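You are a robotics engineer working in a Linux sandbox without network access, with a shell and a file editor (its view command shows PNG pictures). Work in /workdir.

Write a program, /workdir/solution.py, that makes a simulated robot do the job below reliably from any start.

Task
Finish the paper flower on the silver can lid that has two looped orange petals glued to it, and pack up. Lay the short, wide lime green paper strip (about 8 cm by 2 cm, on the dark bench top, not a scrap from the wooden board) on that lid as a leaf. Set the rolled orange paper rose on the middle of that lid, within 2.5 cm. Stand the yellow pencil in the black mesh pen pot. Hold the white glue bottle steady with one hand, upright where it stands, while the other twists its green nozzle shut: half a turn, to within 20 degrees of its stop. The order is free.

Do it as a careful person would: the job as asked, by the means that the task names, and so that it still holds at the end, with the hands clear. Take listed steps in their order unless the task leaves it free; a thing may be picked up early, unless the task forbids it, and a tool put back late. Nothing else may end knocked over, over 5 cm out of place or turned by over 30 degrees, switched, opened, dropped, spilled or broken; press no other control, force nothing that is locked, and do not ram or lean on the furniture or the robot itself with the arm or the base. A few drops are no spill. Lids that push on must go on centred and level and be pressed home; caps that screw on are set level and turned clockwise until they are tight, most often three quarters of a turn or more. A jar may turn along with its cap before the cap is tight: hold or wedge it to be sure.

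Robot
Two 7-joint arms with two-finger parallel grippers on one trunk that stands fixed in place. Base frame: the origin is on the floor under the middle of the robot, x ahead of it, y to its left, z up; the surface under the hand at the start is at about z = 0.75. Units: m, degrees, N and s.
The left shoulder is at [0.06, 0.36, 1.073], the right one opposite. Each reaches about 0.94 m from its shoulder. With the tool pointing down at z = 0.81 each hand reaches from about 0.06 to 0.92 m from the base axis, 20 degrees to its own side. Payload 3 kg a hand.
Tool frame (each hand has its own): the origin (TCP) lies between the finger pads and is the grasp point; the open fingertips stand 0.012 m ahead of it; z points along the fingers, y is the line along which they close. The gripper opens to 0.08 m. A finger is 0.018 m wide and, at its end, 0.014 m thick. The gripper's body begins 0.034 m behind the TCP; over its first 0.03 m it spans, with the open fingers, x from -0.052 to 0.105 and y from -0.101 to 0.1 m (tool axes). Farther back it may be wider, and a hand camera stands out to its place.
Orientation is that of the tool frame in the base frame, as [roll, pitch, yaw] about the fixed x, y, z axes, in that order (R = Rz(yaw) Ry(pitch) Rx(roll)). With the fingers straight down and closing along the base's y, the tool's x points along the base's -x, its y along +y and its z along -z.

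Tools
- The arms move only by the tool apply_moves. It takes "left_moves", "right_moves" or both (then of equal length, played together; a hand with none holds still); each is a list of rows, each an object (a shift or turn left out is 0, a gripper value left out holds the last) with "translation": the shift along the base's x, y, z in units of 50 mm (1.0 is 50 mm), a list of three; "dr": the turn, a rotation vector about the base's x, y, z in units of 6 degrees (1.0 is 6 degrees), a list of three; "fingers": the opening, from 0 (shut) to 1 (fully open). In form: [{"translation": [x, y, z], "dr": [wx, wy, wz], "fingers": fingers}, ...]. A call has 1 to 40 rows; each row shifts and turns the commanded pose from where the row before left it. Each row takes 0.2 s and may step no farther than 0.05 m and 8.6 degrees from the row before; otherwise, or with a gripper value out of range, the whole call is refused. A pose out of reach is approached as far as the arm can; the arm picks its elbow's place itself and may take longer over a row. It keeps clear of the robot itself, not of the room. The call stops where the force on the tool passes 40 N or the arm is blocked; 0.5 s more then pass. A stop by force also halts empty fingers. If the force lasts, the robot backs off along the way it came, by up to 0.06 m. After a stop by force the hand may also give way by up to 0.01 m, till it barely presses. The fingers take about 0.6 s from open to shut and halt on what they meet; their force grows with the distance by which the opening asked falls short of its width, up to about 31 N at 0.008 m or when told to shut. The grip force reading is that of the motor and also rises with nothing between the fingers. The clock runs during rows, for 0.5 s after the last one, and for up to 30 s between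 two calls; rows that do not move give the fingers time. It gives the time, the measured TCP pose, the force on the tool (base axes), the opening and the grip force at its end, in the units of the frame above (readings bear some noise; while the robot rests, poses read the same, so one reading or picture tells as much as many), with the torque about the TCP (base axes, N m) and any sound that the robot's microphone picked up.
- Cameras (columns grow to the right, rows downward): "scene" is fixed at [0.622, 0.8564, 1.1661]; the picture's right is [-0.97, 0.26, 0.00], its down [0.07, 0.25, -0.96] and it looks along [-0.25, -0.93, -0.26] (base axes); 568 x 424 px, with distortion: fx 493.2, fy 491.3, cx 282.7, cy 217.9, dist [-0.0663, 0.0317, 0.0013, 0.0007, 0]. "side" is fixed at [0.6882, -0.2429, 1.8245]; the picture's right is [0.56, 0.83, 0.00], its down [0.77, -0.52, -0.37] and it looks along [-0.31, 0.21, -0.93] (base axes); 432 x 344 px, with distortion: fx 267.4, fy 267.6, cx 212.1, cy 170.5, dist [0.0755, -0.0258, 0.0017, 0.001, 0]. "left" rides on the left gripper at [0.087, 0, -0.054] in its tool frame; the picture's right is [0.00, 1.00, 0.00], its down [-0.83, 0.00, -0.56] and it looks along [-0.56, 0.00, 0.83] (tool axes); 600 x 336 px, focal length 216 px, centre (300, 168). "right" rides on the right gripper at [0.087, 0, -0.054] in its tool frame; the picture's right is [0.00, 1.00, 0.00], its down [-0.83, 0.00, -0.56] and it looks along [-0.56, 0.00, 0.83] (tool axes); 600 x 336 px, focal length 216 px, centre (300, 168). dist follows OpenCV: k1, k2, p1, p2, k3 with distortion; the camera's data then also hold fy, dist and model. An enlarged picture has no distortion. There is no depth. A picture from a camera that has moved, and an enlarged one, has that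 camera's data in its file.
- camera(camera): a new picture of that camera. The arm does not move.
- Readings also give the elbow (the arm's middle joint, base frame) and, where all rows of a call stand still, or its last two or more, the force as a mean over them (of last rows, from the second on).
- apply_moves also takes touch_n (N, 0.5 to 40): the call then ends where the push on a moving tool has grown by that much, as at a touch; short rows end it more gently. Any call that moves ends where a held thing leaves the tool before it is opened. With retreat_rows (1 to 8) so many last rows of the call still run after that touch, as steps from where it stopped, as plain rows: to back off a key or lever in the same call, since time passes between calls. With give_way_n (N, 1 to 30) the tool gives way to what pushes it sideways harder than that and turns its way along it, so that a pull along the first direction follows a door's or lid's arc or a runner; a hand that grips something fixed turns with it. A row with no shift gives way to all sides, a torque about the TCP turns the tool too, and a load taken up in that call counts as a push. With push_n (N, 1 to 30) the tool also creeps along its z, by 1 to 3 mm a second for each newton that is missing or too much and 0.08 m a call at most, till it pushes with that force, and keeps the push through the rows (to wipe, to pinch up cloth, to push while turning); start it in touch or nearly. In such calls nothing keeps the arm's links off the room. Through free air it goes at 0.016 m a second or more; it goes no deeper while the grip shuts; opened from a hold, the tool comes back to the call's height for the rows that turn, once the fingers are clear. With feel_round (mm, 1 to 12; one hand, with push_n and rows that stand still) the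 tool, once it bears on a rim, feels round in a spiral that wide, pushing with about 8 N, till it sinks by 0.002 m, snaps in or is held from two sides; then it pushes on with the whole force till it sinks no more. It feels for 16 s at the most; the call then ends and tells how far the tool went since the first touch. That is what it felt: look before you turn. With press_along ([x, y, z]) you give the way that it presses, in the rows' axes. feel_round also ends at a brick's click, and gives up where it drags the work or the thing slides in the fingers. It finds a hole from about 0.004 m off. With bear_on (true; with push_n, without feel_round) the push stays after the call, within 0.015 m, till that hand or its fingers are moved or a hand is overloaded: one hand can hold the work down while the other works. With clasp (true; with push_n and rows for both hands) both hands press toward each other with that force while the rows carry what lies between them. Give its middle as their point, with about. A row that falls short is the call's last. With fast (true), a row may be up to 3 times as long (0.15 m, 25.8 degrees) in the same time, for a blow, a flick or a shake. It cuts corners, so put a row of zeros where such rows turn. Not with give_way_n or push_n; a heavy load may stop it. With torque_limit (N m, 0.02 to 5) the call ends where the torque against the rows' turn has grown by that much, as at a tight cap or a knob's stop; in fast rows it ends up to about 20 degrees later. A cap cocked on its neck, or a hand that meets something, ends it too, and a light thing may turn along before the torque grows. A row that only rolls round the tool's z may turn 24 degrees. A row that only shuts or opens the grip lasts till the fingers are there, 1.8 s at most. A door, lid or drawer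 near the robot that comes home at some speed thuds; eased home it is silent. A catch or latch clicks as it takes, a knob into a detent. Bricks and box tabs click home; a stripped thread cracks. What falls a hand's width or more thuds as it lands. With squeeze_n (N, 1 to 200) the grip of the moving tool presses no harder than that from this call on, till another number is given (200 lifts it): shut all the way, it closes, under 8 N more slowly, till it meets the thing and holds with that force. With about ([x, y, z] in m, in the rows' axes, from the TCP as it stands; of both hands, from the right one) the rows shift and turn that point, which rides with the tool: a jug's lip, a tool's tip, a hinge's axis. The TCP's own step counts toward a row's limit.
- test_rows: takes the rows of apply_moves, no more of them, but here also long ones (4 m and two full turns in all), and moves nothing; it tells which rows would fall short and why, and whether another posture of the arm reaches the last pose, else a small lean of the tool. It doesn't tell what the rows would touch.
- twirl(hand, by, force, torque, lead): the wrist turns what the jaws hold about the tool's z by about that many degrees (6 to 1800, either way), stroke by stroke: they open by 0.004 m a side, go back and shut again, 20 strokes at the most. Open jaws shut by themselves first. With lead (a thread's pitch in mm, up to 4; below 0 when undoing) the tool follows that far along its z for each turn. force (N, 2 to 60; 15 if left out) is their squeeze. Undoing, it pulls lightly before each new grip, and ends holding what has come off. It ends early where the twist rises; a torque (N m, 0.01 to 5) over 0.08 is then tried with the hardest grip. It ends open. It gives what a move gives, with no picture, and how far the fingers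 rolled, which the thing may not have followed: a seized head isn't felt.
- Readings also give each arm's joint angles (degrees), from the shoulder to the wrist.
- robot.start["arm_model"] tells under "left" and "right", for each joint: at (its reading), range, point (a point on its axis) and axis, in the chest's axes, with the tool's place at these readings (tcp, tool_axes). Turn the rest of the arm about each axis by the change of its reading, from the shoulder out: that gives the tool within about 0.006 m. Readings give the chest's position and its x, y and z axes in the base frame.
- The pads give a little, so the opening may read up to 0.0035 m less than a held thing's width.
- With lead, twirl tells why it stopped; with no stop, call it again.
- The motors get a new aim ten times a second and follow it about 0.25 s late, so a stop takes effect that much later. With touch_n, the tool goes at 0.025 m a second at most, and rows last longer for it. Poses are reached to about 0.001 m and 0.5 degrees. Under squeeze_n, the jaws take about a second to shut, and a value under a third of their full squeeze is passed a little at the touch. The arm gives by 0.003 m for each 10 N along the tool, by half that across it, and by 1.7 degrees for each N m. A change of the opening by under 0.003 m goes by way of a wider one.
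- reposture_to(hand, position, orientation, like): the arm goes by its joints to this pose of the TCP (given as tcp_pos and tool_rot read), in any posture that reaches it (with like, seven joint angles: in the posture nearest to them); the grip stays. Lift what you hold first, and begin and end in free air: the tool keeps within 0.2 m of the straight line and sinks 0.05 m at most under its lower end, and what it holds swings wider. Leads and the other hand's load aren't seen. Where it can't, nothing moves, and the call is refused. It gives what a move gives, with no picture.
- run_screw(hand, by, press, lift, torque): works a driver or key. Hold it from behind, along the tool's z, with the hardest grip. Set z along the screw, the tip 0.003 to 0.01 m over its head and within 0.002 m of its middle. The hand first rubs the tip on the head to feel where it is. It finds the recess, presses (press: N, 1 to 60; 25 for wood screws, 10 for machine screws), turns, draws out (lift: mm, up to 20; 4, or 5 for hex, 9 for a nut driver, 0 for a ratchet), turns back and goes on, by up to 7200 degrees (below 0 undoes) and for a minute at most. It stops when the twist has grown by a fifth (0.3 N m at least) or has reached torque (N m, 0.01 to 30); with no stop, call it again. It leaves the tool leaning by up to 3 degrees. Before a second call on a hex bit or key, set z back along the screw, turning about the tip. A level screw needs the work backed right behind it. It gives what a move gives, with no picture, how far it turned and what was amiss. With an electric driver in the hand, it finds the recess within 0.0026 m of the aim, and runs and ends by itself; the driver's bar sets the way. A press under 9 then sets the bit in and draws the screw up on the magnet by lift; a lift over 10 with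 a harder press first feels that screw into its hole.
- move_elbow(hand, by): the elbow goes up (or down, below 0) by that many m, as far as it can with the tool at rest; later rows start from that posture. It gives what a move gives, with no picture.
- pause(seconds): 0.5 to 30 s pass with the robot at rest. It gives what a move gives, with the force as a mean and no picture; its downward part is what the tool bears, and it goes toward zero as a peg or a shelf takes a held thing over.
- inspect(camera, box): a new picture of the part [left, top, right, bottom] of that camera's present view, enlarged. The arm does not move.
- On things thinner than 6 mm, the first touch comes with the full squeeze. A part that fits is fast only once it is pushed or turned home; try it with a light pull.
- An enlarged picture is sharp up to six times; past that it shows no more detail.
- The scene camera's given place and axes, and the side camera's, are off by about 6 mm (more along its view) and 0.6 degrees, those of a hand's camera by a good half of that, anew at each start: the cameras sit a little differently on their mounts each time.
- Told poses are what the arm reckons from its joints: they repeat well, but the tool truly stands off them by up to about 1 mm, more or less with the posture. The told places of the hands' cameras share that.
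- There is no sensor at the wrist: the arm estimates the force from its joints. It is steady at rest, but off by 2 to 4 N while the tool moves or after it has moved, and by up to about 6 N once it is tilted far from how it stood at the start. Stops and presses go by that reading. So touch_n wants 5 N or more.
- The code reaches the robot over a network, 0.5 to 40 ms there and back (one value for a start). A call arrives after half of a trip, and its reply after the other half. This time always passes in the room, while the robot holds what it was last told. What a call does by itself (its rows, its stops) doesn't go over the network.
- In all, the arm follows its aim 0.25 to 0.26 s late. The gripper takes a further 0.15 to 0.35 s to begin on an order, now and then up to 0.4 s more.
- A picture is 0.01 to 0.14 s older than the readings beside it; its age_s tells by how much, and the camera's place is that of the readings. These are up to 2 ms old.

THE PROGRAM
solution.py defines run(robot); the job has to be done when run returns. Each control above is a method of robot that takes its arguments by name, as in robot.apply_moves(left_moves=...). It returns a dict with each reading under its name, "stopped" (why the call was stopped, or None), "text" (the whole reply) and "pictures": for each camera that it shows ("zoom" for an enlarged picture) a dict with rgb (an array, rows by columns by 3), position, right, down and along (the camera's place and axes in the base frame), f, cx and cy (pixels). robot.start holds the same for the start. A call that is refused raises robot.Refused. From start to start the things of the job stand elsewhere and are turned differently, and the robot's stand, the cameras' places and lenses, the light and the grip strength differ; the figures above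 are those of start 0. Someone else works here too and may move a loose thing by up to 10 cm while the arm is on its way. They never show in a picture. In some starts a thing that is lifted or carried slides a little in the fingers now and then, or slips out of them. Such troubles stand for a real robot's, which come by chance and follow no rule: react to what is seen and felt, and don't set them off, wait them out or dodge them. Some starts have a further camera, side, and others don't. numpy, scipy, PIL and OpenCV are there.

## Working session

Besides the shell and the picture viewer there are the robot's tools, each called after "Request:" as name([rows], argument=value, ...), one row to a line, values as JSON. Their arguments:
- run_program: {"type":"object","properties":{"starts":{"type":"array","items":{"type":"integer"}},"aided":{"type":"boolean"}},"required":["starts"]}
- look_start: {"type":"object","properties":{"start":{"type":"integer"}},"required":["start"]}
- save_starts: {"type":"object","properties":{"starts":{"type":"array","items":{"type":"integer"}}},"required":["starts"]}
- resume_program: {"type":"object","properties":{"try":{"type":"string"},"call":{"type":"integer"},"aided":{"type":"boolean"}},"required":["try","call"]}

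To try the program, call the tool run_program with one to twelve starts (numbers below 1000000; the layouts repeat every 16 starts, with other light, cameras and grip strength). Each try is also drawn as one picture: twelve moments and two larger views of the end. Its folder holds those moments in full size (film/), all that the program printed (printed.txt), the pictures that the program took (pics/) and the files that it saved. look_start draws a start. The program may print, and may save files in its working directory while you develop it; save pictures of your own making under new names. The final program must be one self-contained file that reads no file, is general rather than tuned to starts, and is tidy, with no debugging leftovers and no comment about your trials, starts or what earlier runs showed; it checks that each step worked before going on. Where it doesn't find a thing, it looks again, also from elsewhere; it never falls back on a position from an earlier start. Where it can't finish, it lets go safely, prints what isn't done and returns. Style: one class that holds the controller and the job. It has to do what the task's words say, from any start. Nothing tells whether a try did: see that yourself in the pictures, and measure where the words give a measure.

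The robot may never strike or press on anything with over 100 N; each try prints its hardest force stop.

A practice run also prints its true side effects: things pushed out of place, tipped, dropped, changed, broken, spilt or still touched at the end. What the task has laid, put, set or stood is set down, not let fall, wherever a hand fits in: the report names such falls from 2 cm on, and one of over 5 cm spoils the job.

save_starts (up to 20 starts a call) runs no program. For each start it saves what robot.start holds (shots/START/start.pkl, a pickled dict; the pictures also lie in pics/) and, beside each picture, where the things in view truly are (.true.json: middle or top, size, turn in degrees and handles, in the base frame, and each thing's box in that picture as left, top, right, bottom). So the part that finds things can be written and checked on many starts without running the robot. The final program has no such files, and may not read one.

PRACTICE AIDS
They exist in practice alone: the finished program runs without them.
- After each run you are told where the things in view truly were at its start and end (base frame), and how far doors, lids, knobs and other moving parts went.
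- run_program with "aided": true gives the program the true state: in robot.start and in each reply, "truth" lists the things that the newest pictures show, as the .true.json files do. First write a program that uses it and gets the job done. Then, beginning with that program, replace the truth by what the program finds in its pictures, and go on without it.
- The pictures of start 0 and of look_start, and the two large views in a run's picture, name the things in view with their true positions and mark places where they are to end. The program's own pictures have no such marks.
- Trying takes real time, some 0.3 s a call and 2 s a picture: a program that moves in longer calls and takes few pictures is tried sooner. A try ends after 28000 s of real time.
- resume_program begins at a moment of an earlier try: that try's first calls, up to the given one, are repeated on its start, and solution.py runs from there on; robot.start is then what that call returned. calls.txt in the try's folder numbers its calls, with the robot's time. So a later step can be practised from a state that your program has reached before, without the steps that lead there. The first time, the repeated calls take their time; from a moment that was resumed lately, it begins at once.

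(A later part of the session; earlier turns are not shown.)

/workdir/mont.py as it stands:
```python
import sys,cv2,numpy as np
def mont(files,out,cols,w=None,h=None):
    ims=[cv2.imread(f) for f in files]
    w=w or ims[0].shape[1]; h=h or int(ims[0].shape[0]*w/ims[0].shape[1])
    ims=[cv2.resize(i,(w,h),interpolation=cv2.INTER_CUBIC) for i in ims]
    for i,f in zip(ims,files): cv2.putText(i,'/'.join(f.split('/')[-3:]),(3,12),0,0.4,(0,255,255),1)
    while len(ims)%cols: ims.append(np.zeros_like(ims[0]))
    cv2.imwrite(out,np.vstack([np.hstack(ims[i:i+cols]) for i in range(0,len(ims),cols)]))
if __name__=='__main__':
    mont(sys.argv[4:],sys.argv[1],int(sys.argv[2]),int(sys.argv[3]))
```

View /tmp/a.png

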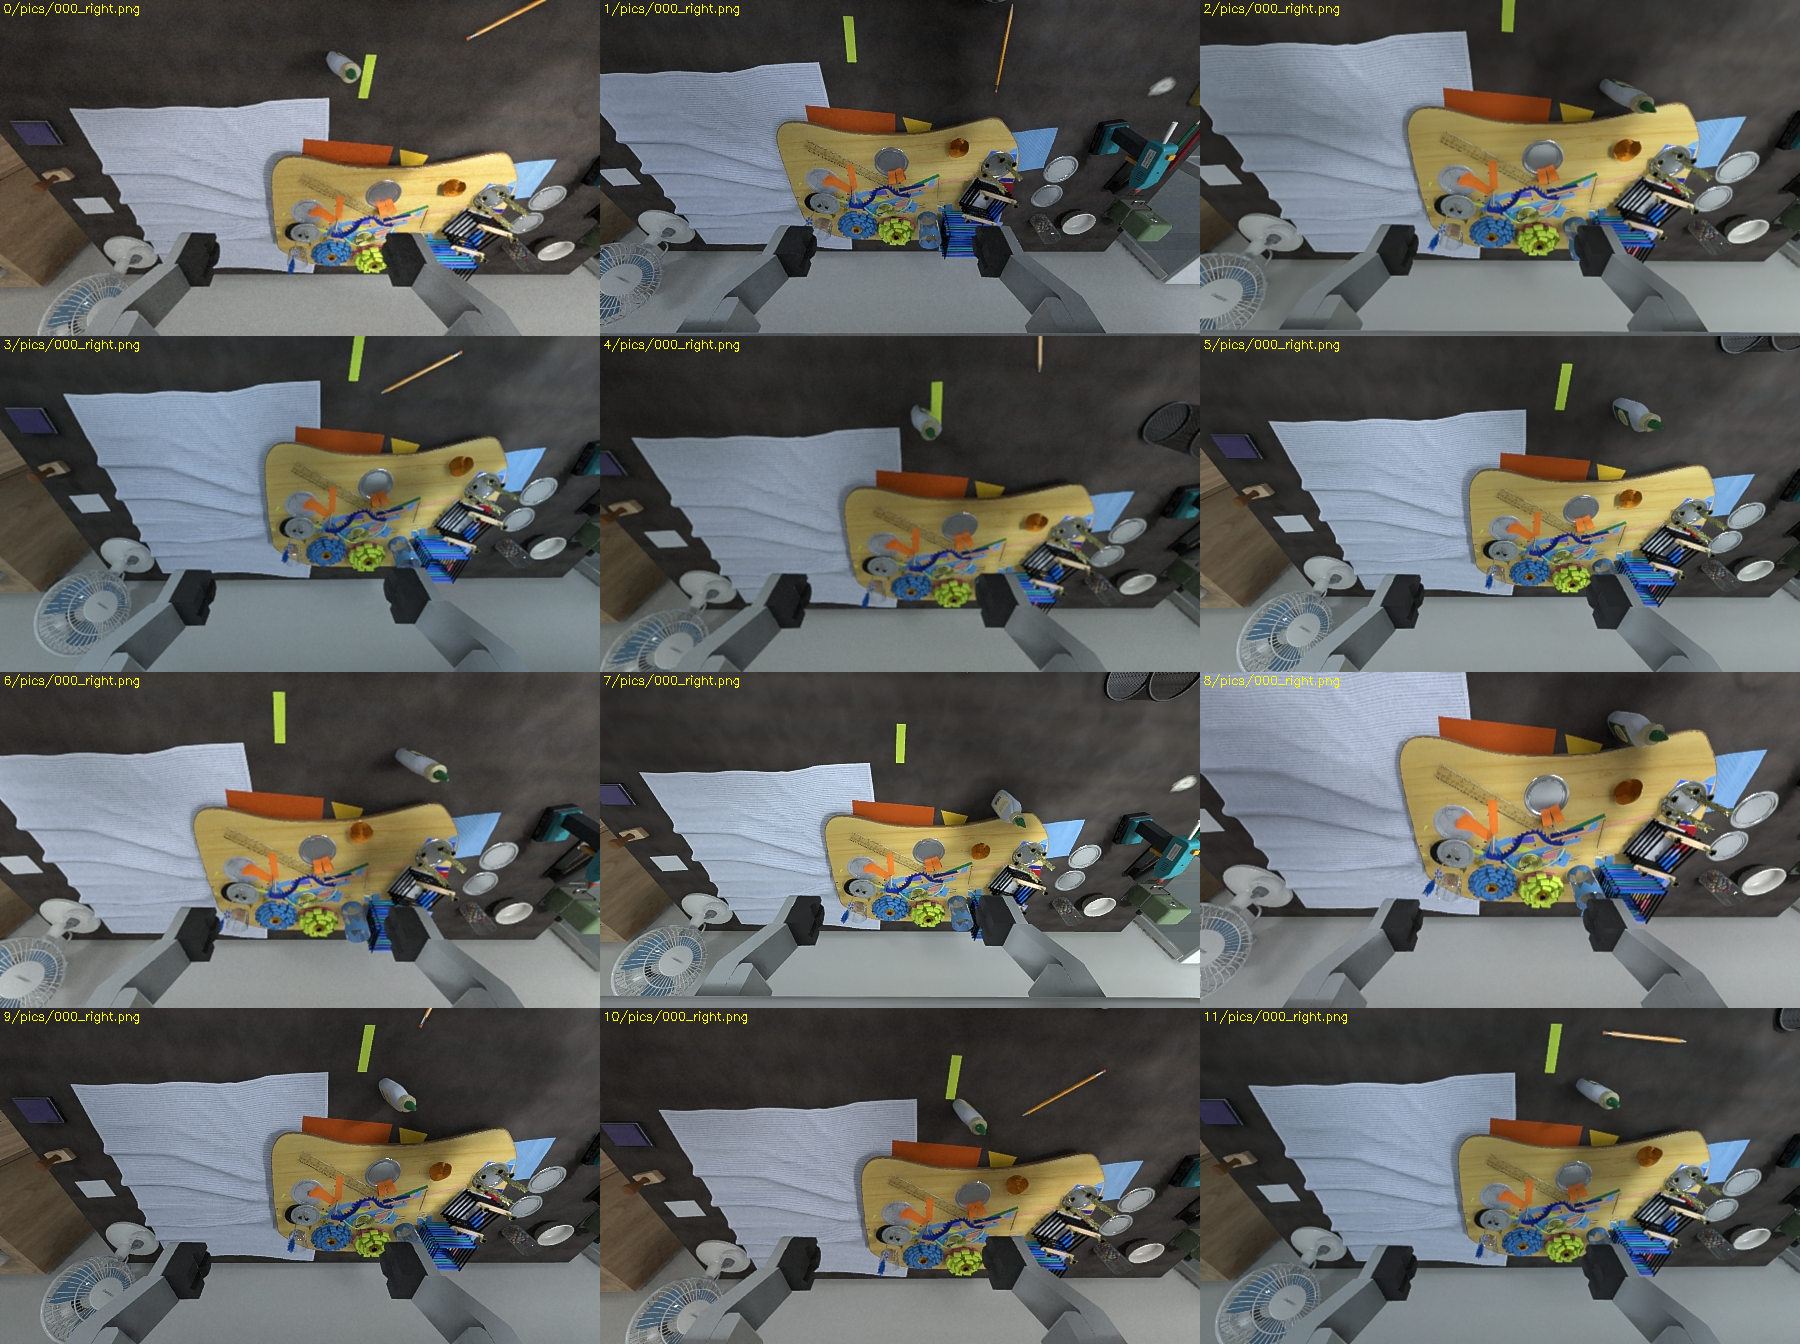

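View /tmp/b.png

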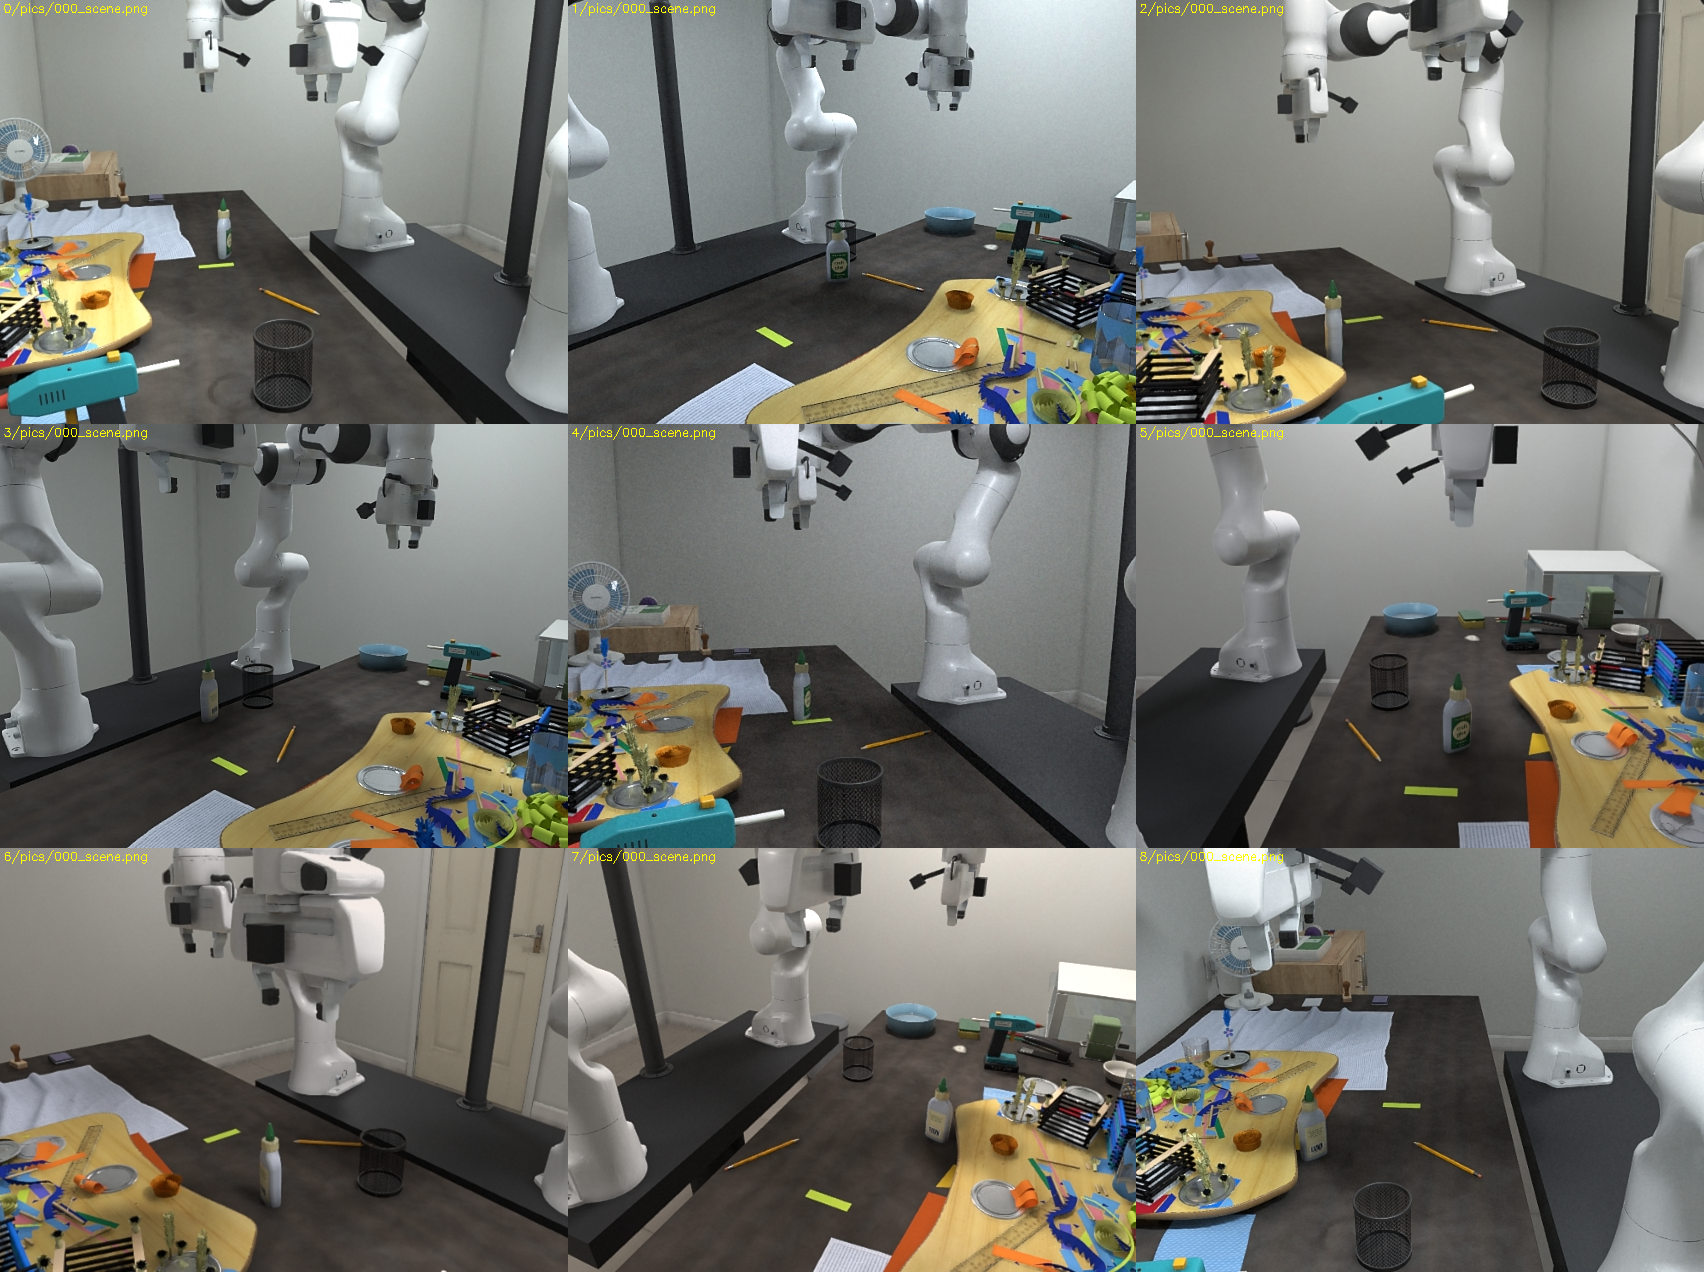

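```bash
cd /workdir; cat > summ.py <<'E'
import json,glob,pickle,sys
def truth(s):
    T={}
    for f in sorted(glob.glob(f'shots/{s}/pics/*.true.json')):
        for t in json.load(open(f))['things']:
            if t['name']=='paper strip' and t['centre'][2]>0.76: continue
            T[t['name']]=t
    return T
if __name__=='__main__':
  for s in sys.argv[1:]:
    T=truth(s)
    print(s,' | '.join(f"{k} {T[n]['centre'][0]:.3f},{T[n]['centre'][1]:.3f} {T[n].get('yaw','')}" for k,n in [('strip','paper strip'),('lid','can lid with two petals'),('rose','paper rose'),('pcl','pencil'),('pot','pen pot'),('bot','glue bottle')]))
E
python3 summ.py $(seq 0 15)
cat > solution.py <<'E'
import numpy as np, cv2
from scipy.spatial.transform import Rotation as Rot
def run(robot):
    s=robot.start
    print([m for m in dir(robot) if not m.startswith('_')])
    T={t['name']:t for t in s['truth']} if isinstance(s['truth'],list) else s['truth']
    print(type(s['truth']), list(T)[:20])
    cur={h:np.array(s[h+'_tcp_pos']) for h in('left','right')}
    def go(h,p):
        d=np.array(p)-cur[h]; n=int(np.ceil(np.linalg.norm(d)/0.045))
        r=robot.apply_moves(**{h+'_moves':[{'translation':list(d/n/0.05)}]*n}); cur[h]=np.array(p)
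        return r
    r=go('right',[0.45,-0.2,0.86]); print(r['text']); print(list(r['pictures']))
    r=robot.camera(camera='right'); print(r['text']); print(r.keys())
    r=robot.inspect(camera='right',box=[200,100,400,300]); print(r['text']); print({k:(v if k!='rgb' else v.shape) for k,v in r['pictures']['zoom'].items()})
    go('right',[0.45,-0.2,0.95])
    go('right',[0.68,-0.07,0.95])
    robot.inspect(camera='right',box=[200,50,450,250])
    r=robot.test_rows(right_moves=[{'translation':[0,10,0]},{'translation':[10,0,0]}]); print(r)
    r=robot.inspect(camera='scene',box=[0,0,568,424]); print({k:(v if k!='rgb' else v.shape) for k,v in r['pictures']['zoom'].items()})
E
```

```text
0 strip 0.480,-0.250  | lid 0.759,-0.169 -90.0 | rose 0.729,-0.002 -21.0 | pcl 0.371,-0.004 -61.0 | pot 0.463,0.284 138.0 | bot 0.450,-0.311 -116.0
1 strip 0.430,-0.150  | lid 0.710,-0.069 -90.0 | rose 0.658,0.100 75.0 | pcl 0.450,0.176 3.0 | pot 0.251,0.227 166.0 | bot 0.347,0.111 52.0
2 strip 0.430,-0.200  | lid 0.710,-0.119 -90.0 | rose 0.680,0.054 28.0 | pcl 0.270,-0.063 -51.0 | pot 0.288,0.283 -166.0 | bot 0.564,0.010 -102.0
3 strip 0.430,-0.200  | lid 0.710,-0.119 -90.0 | rose 0.652,0.076 -97.0 | pcl 0.460,-0.064 117.0 | pot 0.255,0.073 -28.0 | bot 0.234,-0.074 -73.0
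4 strip 0.429,-0.200  | lid 0.709,-0.119 -90.0 | rose 0.685,0.063 128.0 | pcl 0.294,-0.046 -160.0 | pot 0.459,0.274 -68.0 | bot 0.446,-0.226 -118.0
5 strip 0.480,-0.150  | lid 0.759,-0.069 -90.0 | rose 0.717,0.041 -18.0 | pcl 0.349,-0.005 121.0 | pot 0.382,0.156 -142.0 | bot 0.522,-0.021 34.0
6 strip 0.430,-0.250  | lid 0.709,-0.169 -90.0 | rose 0.649,-0.075 -8.0 | pcl 0.274,-0.070 134.0 | pot 0.314,0.097 135.0 | bot 0.497,0.008 -107.0
7 strip 0.480,-0.250  | lid 0.759,-0.169 -90.0 | rose 0.749,-0.027 71.0 | pcl 0.308,-0.189 -120.0 | pot 0.354,0.195 -133.0 | bot 0.613,0.009 162.0
8 strip 0.430,-0.150  | lid 0.710,-0.069 -90.0 | rose 0.693,0.087 75.0 | pcl 0.336,0.060 138.0 | pot 0.428,0.304 82.0 | bot 0.582,0.056 43.0
9 strip 0.480,-0.200  | lid 0.759,-0.119 -90.0 | rose 0.745,0.020 82.0 | pcl 0.362,-0.076 -18.0 | pot 0.334,0.079 -10.0 | bot 0.557,-0.141 -146.0
10 strip 0.430,-0.200  | lid 0.710,-0.119 -90.0 | rose 0.665,-0.022 -175.0 | pcl 0.462,0.033 124.0 | pot 0.275,0.046 -10.0 | bot 0.490,-0.171 56.0
11 strip 0.480,-0.200  | lid 0.760,-0.119 -90.0 | rose 0.694,0.043 -65.0 | pcl 0.460,-0.025 -95.0 | pot 0.409,0.241 177.0 | bot 0.549,-0.117 -109.0
12 strip 0.430,-0.200  | lid 0.709,-0.119 -90.0 | rose 0.641,0.051 -130.0 | pcl 0.407,-0.114 -34.0 | pot 0.464,0.270 -93.0 | bot 0.349,0.087 118.0
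13 strip 0.430,-0.200  | lid 0.709,-0.119 -90.0 | rose 0.678,0.070 -50.0 | pcl 0.394,-0.102 -81.0 | pot 0.422,0.356 95.0 | bot 0.307,0.121 88.0
14 strip 0.480,-0.250  | lid 0.759,-0.169 -90.0 | rose 0.719,-0.031 -35.0 | pcl 0.399,-0.009 -101.0 | pot 0.313,0.184 64.0 | bot 0.616,0.039 -78.0
15 strip 0.430,-0.200  | lid 0.709,-0.119 -90.0 | rose 0.697,0.071 -166.0 | pcl 0.259,-0.052 139.0 | pot 0.392,-0.069 90.0 | bot 0.450,0.021 122.0
```

Request:
run_program(starts=[3], aided=true)

```text
start 3: the program ran to its end; ended at 5 s after 8 calls; force stops 0; side effects: none; picture: runs/002_start3/film.png
truly, at the start (base frame, m): paper strip middle [0.43, -0.2, 0.75], its own corners [[0.389, -0.189, 0.75], [0.388, -0.208, 0.75], [0.471, -0.211, 0.75], [0.472, -0.192, 0.75]], 100% lying open; can lid with two petals middle [0.71, -0.119, 0.791], turned -90.0 degrees; paper rose middle [0.652, 0.076, 0.801], turned -97.0 degrees; pencil middle [0.46, -0.064, 0.753], turned 117.0 degrees; pen pot middle [0.255, 0.073, 0.799], turned -28.0 degrees; glue bottle middle [0.234, -0.074, 0.808], turned -73.0 degrees; glue nozzle middle [0.234, -0.074, 0.879], turned to 180.0 degrees (shut 0.0, open 180.0); tassel stand middle [0.722, 0.167, 0.838], turned -90.0 degrees; paper scrap middle [0.674, 0.2, 0.79], its own corners [[0.664, 0.207, 0.79], [0.669, 0.194, 0.79], [0.679, 0.186, 0.79], [0.683, 0.212, 0.79]], 100% lying open; paper scrap middle [0.692, 0.175, 0.79], its own corners [[0.684, 0.211, 0.79], [0.673, 0.141, 0.79], [0.698, 0.133, 0.79], [0.714, 0.217, 0.79]], 100% lying open; glue gun switch middle [0.62, 0.445, 0.907], slid to 0.0 (shut 0.0, open 0.012); paper basket middle [0.822, 0.148, 0.832], turned -110.0 degrees; hot glue stick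 middle [0.581, 0.438, 0.884], slid to 0.0 (shut 0.0, open 0.044); paper scrap middle [0.768, 0.206, 0.79], its own corners [[0.762, 0.226, 0.79], [0.76, 0.191, 0.79], [0.773, 0.18, 0.79], [0.777, 0.228, 0.79]], 100% lying open; long thin paper offcut middle [0.783, 0.023, 0.79], its own corners [[0.747, 0.115, 0.79], [0.814, -0.071, 0.79], [0.818, -0.07, 0.79], [0.751, 0.117, 0.79]], 100% lying open; paper scrap middle [0.813, 0.213, 0.79], its own corners [[0.78, 0.23, 0.79], [0.775, 0.183, 0.79], [0.85, 0.2, 0.79], [0.848, 0.238, 0.79]], 100% lying open
truly, at the end (base frame, m): paper strip middle [0.43, -0.2, 0.75], its own corners [[0.389, -0.189, 0.75], [0.388, -0.208, 0.75], [0.471, -0.211, 0.75], [0.472, -0.192, 0.75]], 100% lying open; can lid with two petals middle [0.71, -0.119, 0.791], turned -90.0 degrees; paper rose middle [0.652, 0.076, 0.801], turned -97.0 degrees; pencil middle [0.46, -0.064, 0.753], turned 117.0 degrees; pen pot middle [0.255, 0.073, 0.799], turned -28.0 degrees; glue bottle middle [0.234, -0.074, 0.808], turned -73.0 degrees; glue nozzle middle [0.234, -0.074, 0.879], turned to 180.0 degrees (shut 0.0, open 180.0); paper petal middle [0.744, -0.094, 0.801], its own corners [[0.725, -0.094, 0.792], [0.734, -0.111, 0.793], [0.762, -0.094, 0.804], [0.753, -0.078, 0.804]], 100% lying open; paper petal middle [0.753, -0.116, 0.802], its own corners [[0.735, -0.11, 0.793], [0.738, -0.129, 0.792], [0.769, -0.123, 0.806], [0.766, -0.104, 0.806]], 99% lying open; paper scrap middle [0.772, -0.023, 0.79], its own corners [[0.747, 0.011, 0.79], [0.788, -0.063, 0.79], [0.798, -0.056, 0.79], [0.756, 0.017, 0.79]], 100% lying open; long bamboo stick middle [0.801, -0.058, 0.795], turned -74.0 degrees; paper scrap middle [0.797, -0.061, 0.79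], its own corners [[0.782, -0.027, 0.79], [0.8, -0.1, 0.79], [0.816, -0.096, 0.79], [0.79, -0.022, 0.79]], 100% lying open; paper scrap middle [0.78, -0.004, 0.79], its own corners [[0.765, 0.005, 0.79], [0.773, -0.009, 0.79], [0.792, -0.016, 0.79], [0.791, 0.003, 0.79]], 100% lying open; paper sheet middle [0.633, -0.049, 0.75], its own corners [[0.616, -0.012, 0.75], [0.598, -0.089, 0.75], [0.652, -0.07, 0.75], [0.666, -0.024, 0.75]], 100% lying open; long thin paper offcut middle [0.783, 0.023, 0.79], its own corners [[0.747, 0.115, 0.79], [0.814, -0.071, 0.79], [0.818, -0.07, 0.79], [0.751, 0.117, 0.79]], 100% lying open; paper scrap middle [0.822, -0.047, 0.79], its own corners [[0.808, -0.026, 0.79], [0.823, -0.069, 0.791], [0.836, -0.07, 0.79], [0.821, -0.024, 0.79]], 100% lying open
truly, parts that move: glue nozzle turns from 0 (shut) to 180 (open) degrees: 180 at the start, 180 to 180 on the way, 180 at the end; glue gun switch slides from 0 (shut) to 12 (open) mm: 0 at the start, 0 to 0 on the way, 0 at the end; hot glue stick slides from 0 (shut) to 44 (open) mm: 0 at the start, 0 to 0 on the way, 0 at the end
.802], 'corners': [[0.769, -0.123, 0.806], [0.766, -0.104, 0.806], [0.735, -0.11, 0.793], [0.738, -0.129, 0.792]], 'top_z': 0.816, 'own_corners': [[0.735, -0.11, 0.793], [0.738, -0.129, 0.792], [0.769, -0.123, 0.806], [0.766, -0.104, 0.806]], 'lies_open': 0.99}, {'name': 'paper scrap', 'centre': [0.772, -0.023, 0.79], 'corners': [[0.798, -0.056, 0.79], [0.756, 0.017, 0.79], [0.747, 0.011, 0.79], [0.788, -0.063, 0.79]], 'top_z': 0.79, 'own_corners': [[0.747, 0.011, 0.79], [0.788, -0.063, 0.79], [0.798, -0.056, 0.79], [0.756, 0.017, 0.79]], 'lies_open': 1.0}, {'name': 'long bamboo stick', 'centre': [0.801, -0.058, 0.795], 'size': [0.08, 0.005, 0.005],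 'yaw': -74.0, 'tilt': 3, 'foot_top_z': [0.79, 0.799]}, {'name': 'paper scrap', 'centre': [0.797, -0.061, 0.79], 'corners': [[0.816, -0.096, 0.79], [0.79, -0.022, 0.79], [0.782, -0.027, 0.79], [0.8, -0.1, 0.79]], 'top_z': 0.791, 'own_corners': [[0.782, -0.027, 0.79], [0.8, -0.1, 0.79], [0.816, -0.096, 0.79], [0.79, -0.022, 0.79]], 'lies_open': 1.0}, {'name': 'paper scrap', 'centre': [0.78, -0.004, 0.79], 'corners': [[0.791, 0.003, 0.79], [0.765, 0.005, 0.79], [0.773, -0.009, 0.79], [0.792, -0.016, 0.79]], 'top_z': 0.79, 'own_corners': [[0.765, 0.005, 0.79], [0.773, -0.009, 0.79], [0.792, -0.016, 0.79], [0.791, 0.003, 0.79]], 'lies_open': 1.0}, {'name': 'paper sheet', 'centre': [0.633, -0.049, 0.75], 'corners': [[0.666, -0.024, 0.75], [0.616, -0.012, 0.75], [0.598, -0.089, 0.75], [0.652, -0.07, 0.75]], 'top_z': 0.75, 'own_corners': [[0.616, -0.012, 0.75], [0.598, -0.089, 0.75], [0.652, -0.07, 0.75], [0.666, -0.024, 0.75]], 'lies_open': 1.0}, {'name': 'paper snip', 'centre': [0.808, -0.037, 0.79], 'corners': [[0.808, -0.031, 0.79], [0.808, -0.031, 0.79], [0.805, -0.04, 0.791], [0.812, -0.039, 0.79]], 'top_z': 0.791, 'own_corners': [[0.808, -0.031, 0.79], [0.805, -0.04, 0.791], [0.812, -0.039, 0.79], [0.808, -0.031, 0.79]], 'lies_open': 1.0}, {'name': 'long thin paper offcut', 'centre': [0.783, 0.023, 0.79], 'corners': [[0.818, -0.07, 0.79], [0.751, 0.117, 0.79], [0.747, 0.115, 0.79], [0.814, -0.071, 0.79]], 'top_z': 0.791, 'own_corners': [[0.747, 0.115, 0.79], [0.814, -0.071, 0.79], [0.818, -0.07, 0.79], [0.751, 0.117, 0.79]], 'lies_open': 1.0}], 'pictures': {}}
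{'position': array([ 0.9779, -0.7121,  1.1683]), 'right': array([0.7733, 0.6341, 0.    ]), 'down': array([ 0.1488, -0.1815, -0.9721]), 'along': array([-0.6164,  0.7517, -0.2347]), 'f': 416.5, 'cx': 283.1, 'cy': 217.1, 'age_s': 0.046, 'rgb': (421, 568, 3)}
```

```bash
cd /workdir; ls runs/002_start3 runs/002_start3/*/; cat runs/002_start3/calls.txt; cut -c1-400 runs/002_start3/printed.txt | awk 'NR<=3 || /fall|short|row|dict_keys|position.:/' | cut -c1-600 | head -30
```

```text
runs/002_start3:
calls.txt
film
film.png
pics
printed.txt
solution.py

runs/002_start3/film/:
00_0s.png
01_0s.png
02_0s.png
03_5s.png
04_5s.png
05_5s.png
06_5s.png
07_5s.png
08_5s.png
09_5s.png
10_5s.png
11_5s.png

runs/002_start3/pics/:
000_left.json
000_left.png
000_right.json
000_right.png
000_scene.json
000_scene.png
000_side.json
000_side.png
002_right.json
002_right.png
003_zoom.json
003_zoom.png
007_zoom.json
007_zoom.png
009_zoom.json
009_zoom.png
1 2.5 s apply_moves
2 2.5 s camera
3 2.6 s inspect
4 3.5 s apply_moves
5 5.3 s apply_moves
6 5.3 s inspect
7 5.4 s test_rows
8 5.4 s inspect
['Refused', 'start']
<class 'list'> ['paper strip', 'can lid with two petals', 'paper rose', 'pencil', 'pen pot', 'glue bottle', 'glue nozzle', 'tassel stand', 'paper scrap', 'glue gun switch', 'paper basket', 'hot glue stick', 'long thin paper offcut']
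time: 2.5
dict_keys(['stopped', 'text', 'taken', 'truth', 'pictures'])
{'position': array([ 0.3635, -0.2001,  0.9139]), 'right': array([ 1.6e-03,  1.0e+00, -1.0e-04]), 'down': array([ 0.8281, -0.0012,  0.5605]), 'along': array([ 0.5605, -0.001 , -0.8281]), 'f': 362.5, 'cx': 300.0, 'cy': 114.2, 'age_s': 0.028, 'rgb': (336, 600, 3)}
{'stopped': None, 'text': 'right hand would fall short: row 1, 2 (row 1: the arm would meet the other arm; short by 0.375 m and 0.0 degrees; no clear posture reaches the last pose from here)', 'right hand would fall short': 'row 1, 2 (row 1: the arm would meet the other arm; short by 0.375 m and 0.0 degrees; no clear posture reaches the last pose from here)', 'truth': [{'name': 'paper strip', 'cen
{'position': array([ 0.9779, -0.7121,  1.1683]), 'right': array([0.7733, 0.6341, 0.    ]), 'down': array([ 0.1488, -0.1815, -0.9721]), 'along': array([-0.6164,  0.7517, -0.2347]), 'f': 416.5, 'cx': 283.1, 'cy': 217.1, 'age_s': 0.046, 'rgb': (421, 568, 3)}
```

View /workdir/runs/002_start3/film.png

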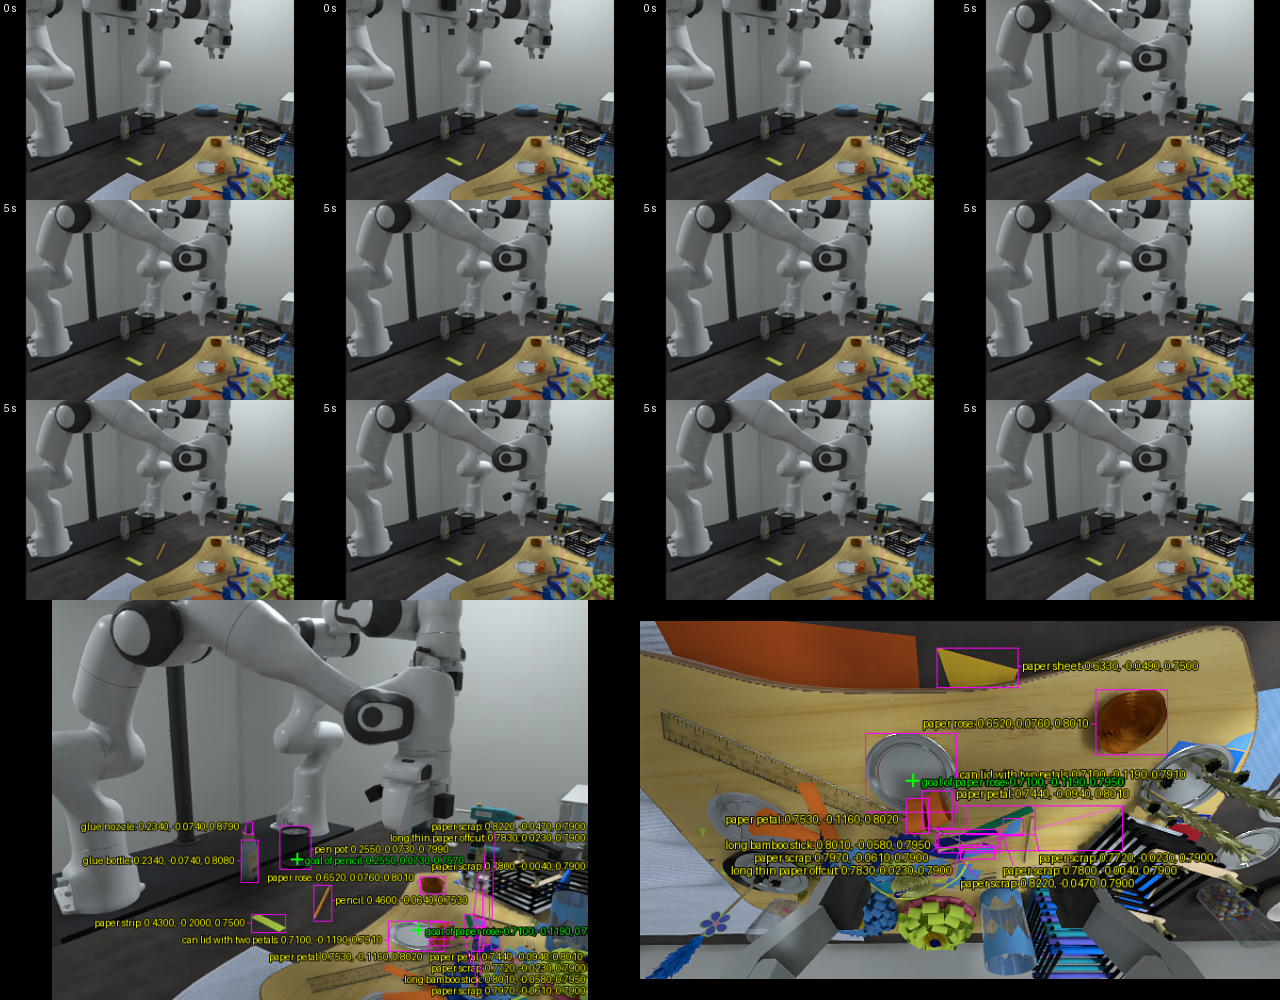

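```bash
cd /workdir; python3 mont.py /tmp/a.png 2 750 runs/002_start3/pics/002_right.png runs/002_start3/pics/007_zoom.png; cat runs/002_start3/pics/007_zoom.json;  cat runs/002_start3/pics/003_zoom.json; python3 -c "
import cv2
for f in ['003_zoom','007_zoom']: print(cv2.imread('runs/002_start3/pics/'+f+'.png').shape)
print(cv2.imread('runs/002_start3/film/11_5s.png').shape)"; grep -A22 '^time: 2.5' runs/002_start3/printed.txt | cut -c1-200 | head -30
```

```text
{"position": [0.5937, -0.0704, 1.0044], "right": [0.0022, 1.0, -0.0019], "down": [0.8292, -0.0008, 0.5589], "along": [0.5589, -0.0028, -0.8292], "f": 362.5, "cx": 258.0, "cy": 198.2, "age_s": 0.02}{"position": [0.3635, -0.2001, 0.9139], "right": [0.0016, 1.0, -0.0001], "down": [0.8281, -0.0012, 0.5605], "along": [0.5605, -0.001, -0.8281], "f": 362.5, "cx": 300.0, "cy": 114.2, "age_s": 0.028}(336, 600, 3)
(336, 600, 3)
(400, 640, 3)
time: 2.5
left_tcp_pos: [0.6005, 0.1388, 1.1654]
left_tool_rot: [-180.0, 0.0, -179.9]
left_wrist_force: [0.2, 0.1, -0.7]
left_torque: [0.06, -0.07, -0.05]
left_finger_gap: 0.08
left_grip_force: 0.0
left_joint angles: [18.0, 3.8, 4.4, 99.9, -0.3, 76.3, 22.5]
left_elbow: [0.1559, 0.3221, 1.3831]
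right_tcp_pos: [0.4503, -0.1996, 0.8599]
right_tool_rot: [-179.9, -0.1, -180.0]
right_wrist_force: [-1.6, -2.0, 2.1]
right_torque: [0.22, -0.07, -0.07]
right_finger_gap: 0.08
right_grip_force: 0.0
right_joint angles: [5.8, 3.6, 16.1, 152.3, -2.5, 24.4, 24.2]
right_elbow: [0.1558, -0.3269, 1.3829]
right joints allow a turn about the tool's z of: [90.0, -230.0]
chest position: [0.0001, 0.0, 1.0729]
chest axes: [[1.0, 0.0001, 0.0], [-0.0001, 1.0, 0.0], [0.0, 0.0, 1.0]]
[]
taken
dict_keys(['stopped', 'text', 'taken', 'truth', 'pictures'])
```

View /tmp/a.png

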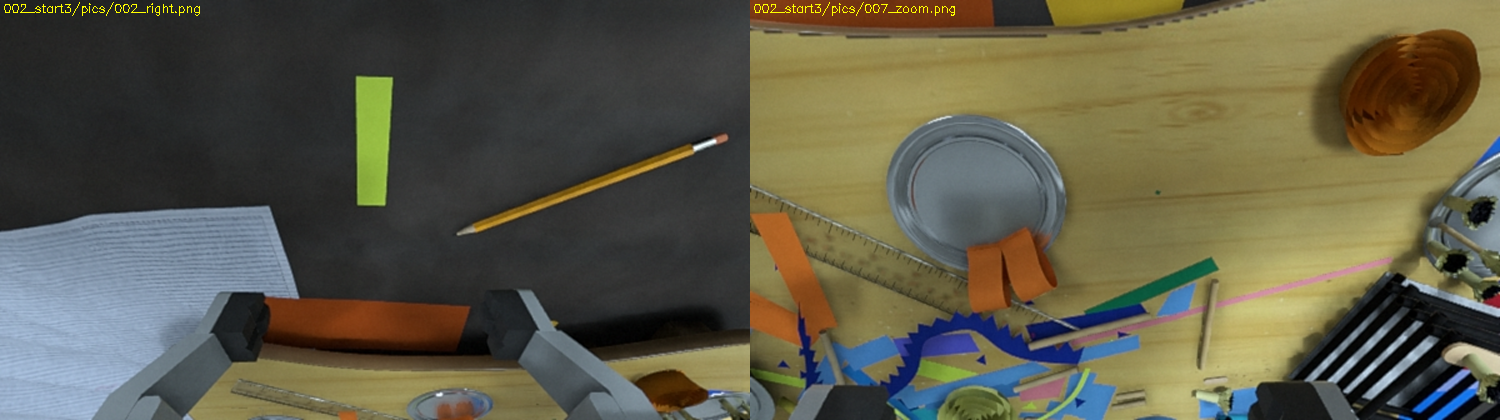

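```bash
mkdir -p /workdir/dev; cd /workdir; cat > dev/lib.py <<'E'
import numpy as np, cv2
from scipy.spatial.transform import Rotation as Rot
np.set_printoptions(precision=4,suppress=True,linewidth=200)
def Rz(a): return Rot.from_euler('z',a,degrees=True).as_matrix()
def Ry(a): return Rot.from_euler('y',a,degrees=True).as_matrix()
def Rx(a): return Rot.from_euler('x',a,degrees=True).as_matrix()
DOWN=np.diag([-1.,1,-1])
def tool(yaw=0,lean=0): return Rz(yaw)@Ry(-lean)@DOWN   # lean>0: fingers point forward
class X:
    def __init__(s,robot):
        s.r=robot; s.st=dict(robot.start); s.T={}; s.up(robot.start)
    def up(s,r):
        s.st.update(r)
        for t in r.get('truth',[]) or []:
            if t['name']=='paper strip' and t['centre'][0]>0.77 and t['centre'][1]<-0.2: continue
            s.T[t['name']]=t
        return r
    def p(s,h): return np.array(s.st[h+'_tcp_pos'])
    def R(s,h): return Rot.from_euler('xyz',s.st[h+'_tool_rot'],degrees=True).as_matrix()
    def rows(s,h,p=None,R=None,f=None,step=0.04,ang=7):
        d=np.zeros(3) if p is None else np.array(p)-s.p(h)
        w=np.zeros(3) if R is None else Rot.from_matrix(R@s.R(h).T).as_rotvec(degrees=True)
        n=max(1,int(np.ceil(max(np.linalg.norm(d)/step,np.linalg.norm(w)/ang))))
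        row={'translation':list(map(float,d/n/0.05)),'dr':list(map(float,w/n/6))}
        if f is not None: row['fingers']=f/0.08
        return [row]*n
    def go(s,h,p=None,R=None,f=None,step=0.04,ang=7,**k):
        rows=s.rows(h,p,R,f,step,ang)
        for i in range(0,len(rows),40):
            r=s.up(s.r.apply_moves(**{h+'_moves':rows[i:i+40]},**k))
            if r['stopped']: print('stopped',r['stopped']); break
        return r
    def do(s,h,rows,**k):
        r=s.up(s.r.apply_moves(**{h+'_moves':rows},**k))
        if r['stopped']: print('stopped',r['stopped'])
        return r
    def grip(s,h,f,n=1,**k): return s.do(h,[{'fingers':f/0.08}]*n,**k)
    def show(s,h,tag=''):
        st=s.st; print(tag,st['time'],st[h+'_tcp_pos'],st[h+'_tool_rot'],'F',st[h+'_wrist_force'],'gap',st[h+'_finger_gap'],st[h+'_grip_force'])
    def cam(s,c): return s.up(s.r.camera(camera=c))['pictures'][c]
    def zoom(s,c,box): return s.up(s.r.inspect(camera=c,box=[int(b) for b in box]))['pictures']['zoom']
    def zoomat(s,c,P,w=80):
        k=s.r.start['pictures'].get(c) if c in('scene','side') else None
        if k is None: 
            R=s.R(c); k=dict(position=s.p(c)+R@[0.087,0,-0.054],right=R@[0,1,0],down=R@[-.83,0,-.56],along=R@[-.56,0,.83],f=216,cx=300,cy=168)
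        d=np.array(P)-k['position']; z=d@k['along']; u=k['cx']+k['f']*(d@k['right'])/z; v=k['cy']+k['f']*(d@k['down'])/z
        return s.zoom(c,[max(0,u-w/2),max(0,v-w*.28),u+w/2,v+w*.28])
    def tr(s,n):
        t=s.T[n]; print('   truth',n,{k:v for k,v in t.items() if k in('centre','own_corners','top_z','lies_open','yaw','tilt','now','foot_top_z')})
E
cat > dev/e1.py <<'E'
def run(robot):
    x=X(robot); h='right'
    c=np.array(x.T['paper strip']['centre'])
    x.go(h,c+[0,0,0.06],tool(-2),f=0.04)
    x.go(h,c+[0,0,0.02]); x.show(h,'above')
    x.go(h,c+[0,0,0.005],step=0.002,touch_n=5); x.show(h,'touch')
    x.zoomat(h,c,200); x.zoomat('scene',c,70)
    for g in [0.03,0.024,0.02,0.017,0.014]:
        x.grip(h,g,squeeze_n=2); x.show(h,'g%.3f'%g)
        x.zoomat('scene',c,70); x.tr('paper strip')
    x.zoomat(h,c,200)
    x.go(h,x.p(h)+[0,0,0.03],step=0.005); x.show(h,'up')
    x.zoomat(h,x.p(h),300); x.zoomat('scene',c+[0,0,.02],70);x.tr('paper strip')
E
cat dev/lib.py dev/e1.py > solution.py
```

```text
(no output)
```

Request:
run_program(starts=[5], aided=true)

```text
start 5: the program crashed; ended at 15 s after 18 calls; force stops 0; side effects: none; picture: runs/003_start5/film.png
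truly, at the start (base frame, m): paper strip middle [0.48, -0.15, 0.75], its own corners [[0.439, -0.139, 0.75], [0.438, -0.159, 0.75], [0.521, -0.161, 0.75], [0.522, -0.142, 0.75]], 100% lying open; can lid with two petals middle [0.759, -0.069, 0.791], turned -90.0 degrees; paper rose middle [0.717, 0.041, 0.801], turned -18.0 degrees; pencil middle [0.349, -0.005, 0.753], turned 121.0 degrees; pen pot middle [0.382, 0.156, 0.799], turned -142.0 degrees; glue bottle middle [0.522, -0.021, 0.808], turned 34.0 degrees; glue nozzle middle [0.522, -0.021, 0.879], turned to 180.0 degrees (shut 0.0, open 180.0); glue bottle collar middle [0.522, -0.021, 0.861], turned 34.0 degrees; tassel stand middle [0.772, 0.217, 0.838], turned -90.0 degrees; paper scrap middle [0.724, 0.25, 0.79], its own corners [[0.714, 0.256, 0.79], [0.719, 0.244, 0.79], [0.729, 0.236, 0.79], [0.733, 0.262, 0.79]], 100% lying open; paper scrap middle [0.742, 0.225, 0.79], its own corners [[0.734, 0.261, 0.79], [0.723, 0.191, 0.79], [0.748, 0.183, 0.79], [0.764, 0.266, 0.79]], 100% lying open; hot glue stick middle [0.631, 0.488, 0.884], slid to 0.0 (shut 0.0, open 0.044); glue gun switch middle [0.671, 0.495, 0.907], slid to 0.0 (shut 0.0, open 0.012)
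truly, at the end (base frame, m): paper strip middle [0.48, -0.148, 0.754], its own corners [[0.442, -0.135, 0.75], [0.439, -0.155, 0.75], [0.52, -0.157, 0.75], [0.519, -0.138, 0.751]], 86% lying open; can lid with two petals middle [0.759, -0.069, 0.791], turned -90.0 degrees; paper rose middle [0.717, 0.041, 0.801], turned -18.0 degrees; pencil middle [0.349, -0.005, 0.753], turned 121.0 degrees; pen pot middle [0.382, 0.156, 0.799], turned -142.0 degrees; glue bottle middle [0.522, -0.021, 0.808], turned 34.0 degrees; glue nozzle middle [0.522, -0.021, 0.879], turned to 180.0 degrees (shut 0.0, open 180.0); glue bottle collar middle [0.522, -0.021, 0.861], turned 34.0 degrees; paper sheet middle [0.67, -0.17, 0.751], its own corners [[0.64, -0.058, 0.75], [0.617, -0.279, 0.751], [0.704, -0.285, 0.751], [0.721, -0.059, 0.75]], 100% lying open; paper sheet middle [0.683, 0.001, 0.75], its own corners [[0.666, 0.037, 0.75], [0.648, -0.039, 0.75], [0.702, -0.02, 0.75], [0.716, 0.026, 0.75]], 100% lying open; ruler middle [0.785, -0.154, 0.791], turned -121.0 degrees; paper strip middle [0.807, -0.18, 0.792], its own corners [[0.765, -0.171, 0.792], [0.765, -0.191, 0.792], [0.848, -0.188, 0.793], [0.848, -0.168, 0.792]], 100% lying open; paper petal middle [0.794, -0.044, 0.801], its own corners [[0.775, -0.044, 0.792], [0.784, -0.061, 0.793], [0.812, -0.044, 0.804], [0.803, -0.028, 0.804]], 100% lying open; paper petal middle [0.803, -0.066, 0.802], its own corners [[0.785, -0.06, 0.793], [0.788, -0.079, 0.792], [0.819, -0.073, 0.806], [0.816, -0.054, 0.806]], 99% lying open; paper strip middle [0.83, -0.214, 0.792], its own corners [[0.852, -0.177, 0.79], [0.794, -0.237, 0.794], [0.808, -0.25, 0.794], [0.866, -0.191, 0.79]], 100% lying open; paper strip middle [0.832, -0.219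, 0.793], its own corners [[0.851, -0.181, 0.791], [0.797, -0.243, 0.796], [0.812, -0.256, 0.796], [0.866, -0.194, 0.791]], 100% lying open
truly, parts that move: glue nozzle turns from 0 (shut) to 180 (open) degrees: 180 at the start, 180 to 180 on the way, 180 at the end; hot glue stick slides from 0 (shut) to 44 (open) mm: 0 at the start, 0 to 0 on the way, 0 at the end; glue gun switch slides from 0 (shut) to 12 (open) mm: 0 at the start, 0 to 0 on the way, 0 at the end
truth paper strip {'centre': [0.807, -0.18, 0.792], 'top_z': 0.793, 'own_corners': [[0.765, -0.171, 0.792], [0.765, -0.191, 0.792], [0.848, -0.188, 0.793], [0.848, -0.168, 0.792]], 'lies_open': 1.0}
g0.024 8.2 [0.4799, -0.1492, 0.7625] [-179.9, 0.0, 178.0] F [-0.3, 1.0, -0.9] gap 0.024 0.0
   truth paper strip {'centre': [0.807, -0.18, 0.792], 'top_z': 0.793, 'own_corners': [[0.765, -0.171, 0.792], [0.765, -0.191, 0.792], [0.848, -0.188, 0.793], [0.848, -0.168, 0.792]], 'lies_open': 1.0}
g0.020 9.7 [0.4799, -0.1492, 0.7625] [-179.9, 0.0, 178.0] F [-0.4, 1.1, -0.9] gap 0.0191 0.5
   truth paper strip {'centre': [0.807, -0.18, 0.792], 'top_z': 0.793, 'own_corners': [[0.765, -0.171, 0.792], [0.765, -0.191, 0.792], [0.848, -0.188, 0.793], [0.848, -0.168, 0.792]], 'lies_open': 1.0}
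g0.017 11.4 [0.4799, -0.1492, 0.7625] [-179.9, 0.0, 178.0] F [-0.3, 1.0, -1.0] gap 0.0172 0.1
   truth paper strip {'centre': [0.807, -0.18, 0.792], 'top_z': 0.793, 'own_corners': [[0.765, -0.171, 0.792], [0.765, -0.191, 0.792], [0.848, -0.188, 0.793], [0.848, -0.168, 0.792]], 'lies_open': 1.0}
g0.014 13.5 [0.4799, -0.1492, 0.7625] [-179.9, 0.0, 178.0] F [-0.1, 1.3, -0.5] gap 0.0141 0.2
   truth paper strip {'centre': [0.807, -0.18, 0.792], 'top_z': 0.793, 'own_corners': [[0.765, -0.171, 0.792], [0.765, -0.191, 0.792], [0.848, -0.188, 0.793], [0.848, -0.168, 0.792]], 'lies_open': 1.0}
up 15.4 [0.4805, -0.1499, 0.7922] [-179.9, 0.1, 178.0] F [1.3, 0.6, -0.6] gap 0.0141 0.1
Traceback (most recent call last):
  File "solution.py", line 62, in run
    x.zoomat(h,x.p(h),300); x.zoomat('scene',c+[0,0,.02],70);x.tr('paper strip')
    ~~~~~~~~^^^^^^^^^^^^^^
  File "solution.py", line 47, in zoomat
    return s.zoom(c,[max(0,u-w/2),max(0,v-w*.28),u+w/2,v+w*.28])
           ~~~~~~^^^^^^^^^^^^^^^^^^^^^^^^^^^^^^^^^^^^^^^^^^^^^^^
  File "solution.py", line 41, in zoom
    def zoom(s,c,box): return s.up(s.r.inspect(camera=c,box=[int(b) for b in box]))['pictures']['zoom']
                                   ~~~~~~~~~~~^^^^^^^^^^^^^^^^^^^^^^^^^^^^^^^^^^^^
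Refused: 348 is not a number from 0 to 336
```

```bash
cd /workdir; head -4 runs/003_start5/printed.txt | cut -c1-200; ls runs/003_start5/pics/*zoom.png; python3 mont.py /tmp/a.png 3 500 $(ls runs/003_start5/pics/*zoom.png) runs/003_start5/film/11*
```

```text
above 3.8 [0.4803, -0.1505, 0.77] [-179.9, 0.0, 178.0] F [1.2, 0.2, 0.5] gap 0.04 0.1
stopped stopped in row 7 (right hand): the force on the tool changed by as much as was asked; the commanded pose now lies on the row's line, as far along as the tool got
touch 5.7 [0.4799, -0.1494, 0.7625] [-179.9, 0.0, 178.0] F [0.3, 1.1, -0.4] gap 0.04 0.0
g0.030 7.5 [0.4799, -0.1492, 0.7625] [-179.9, 0.0, 178.0] F [-0.1, 1.1, -0.7] gap 0.0279 0.1
runs/003_start5/pics/005_zoom.png
runs/003_start5/pics/006_zoom.png
runs/003_start5/pics/008_zoom.png
runs/003_start5/pics/010_zoom.png
runs/003_start5/pics/012_zoom.png
runs/003_start5/pics/015_zoom.png
runs/003_start5/pics/017_zoom.png
runs/003_start5/pics/018_zoom.png
```

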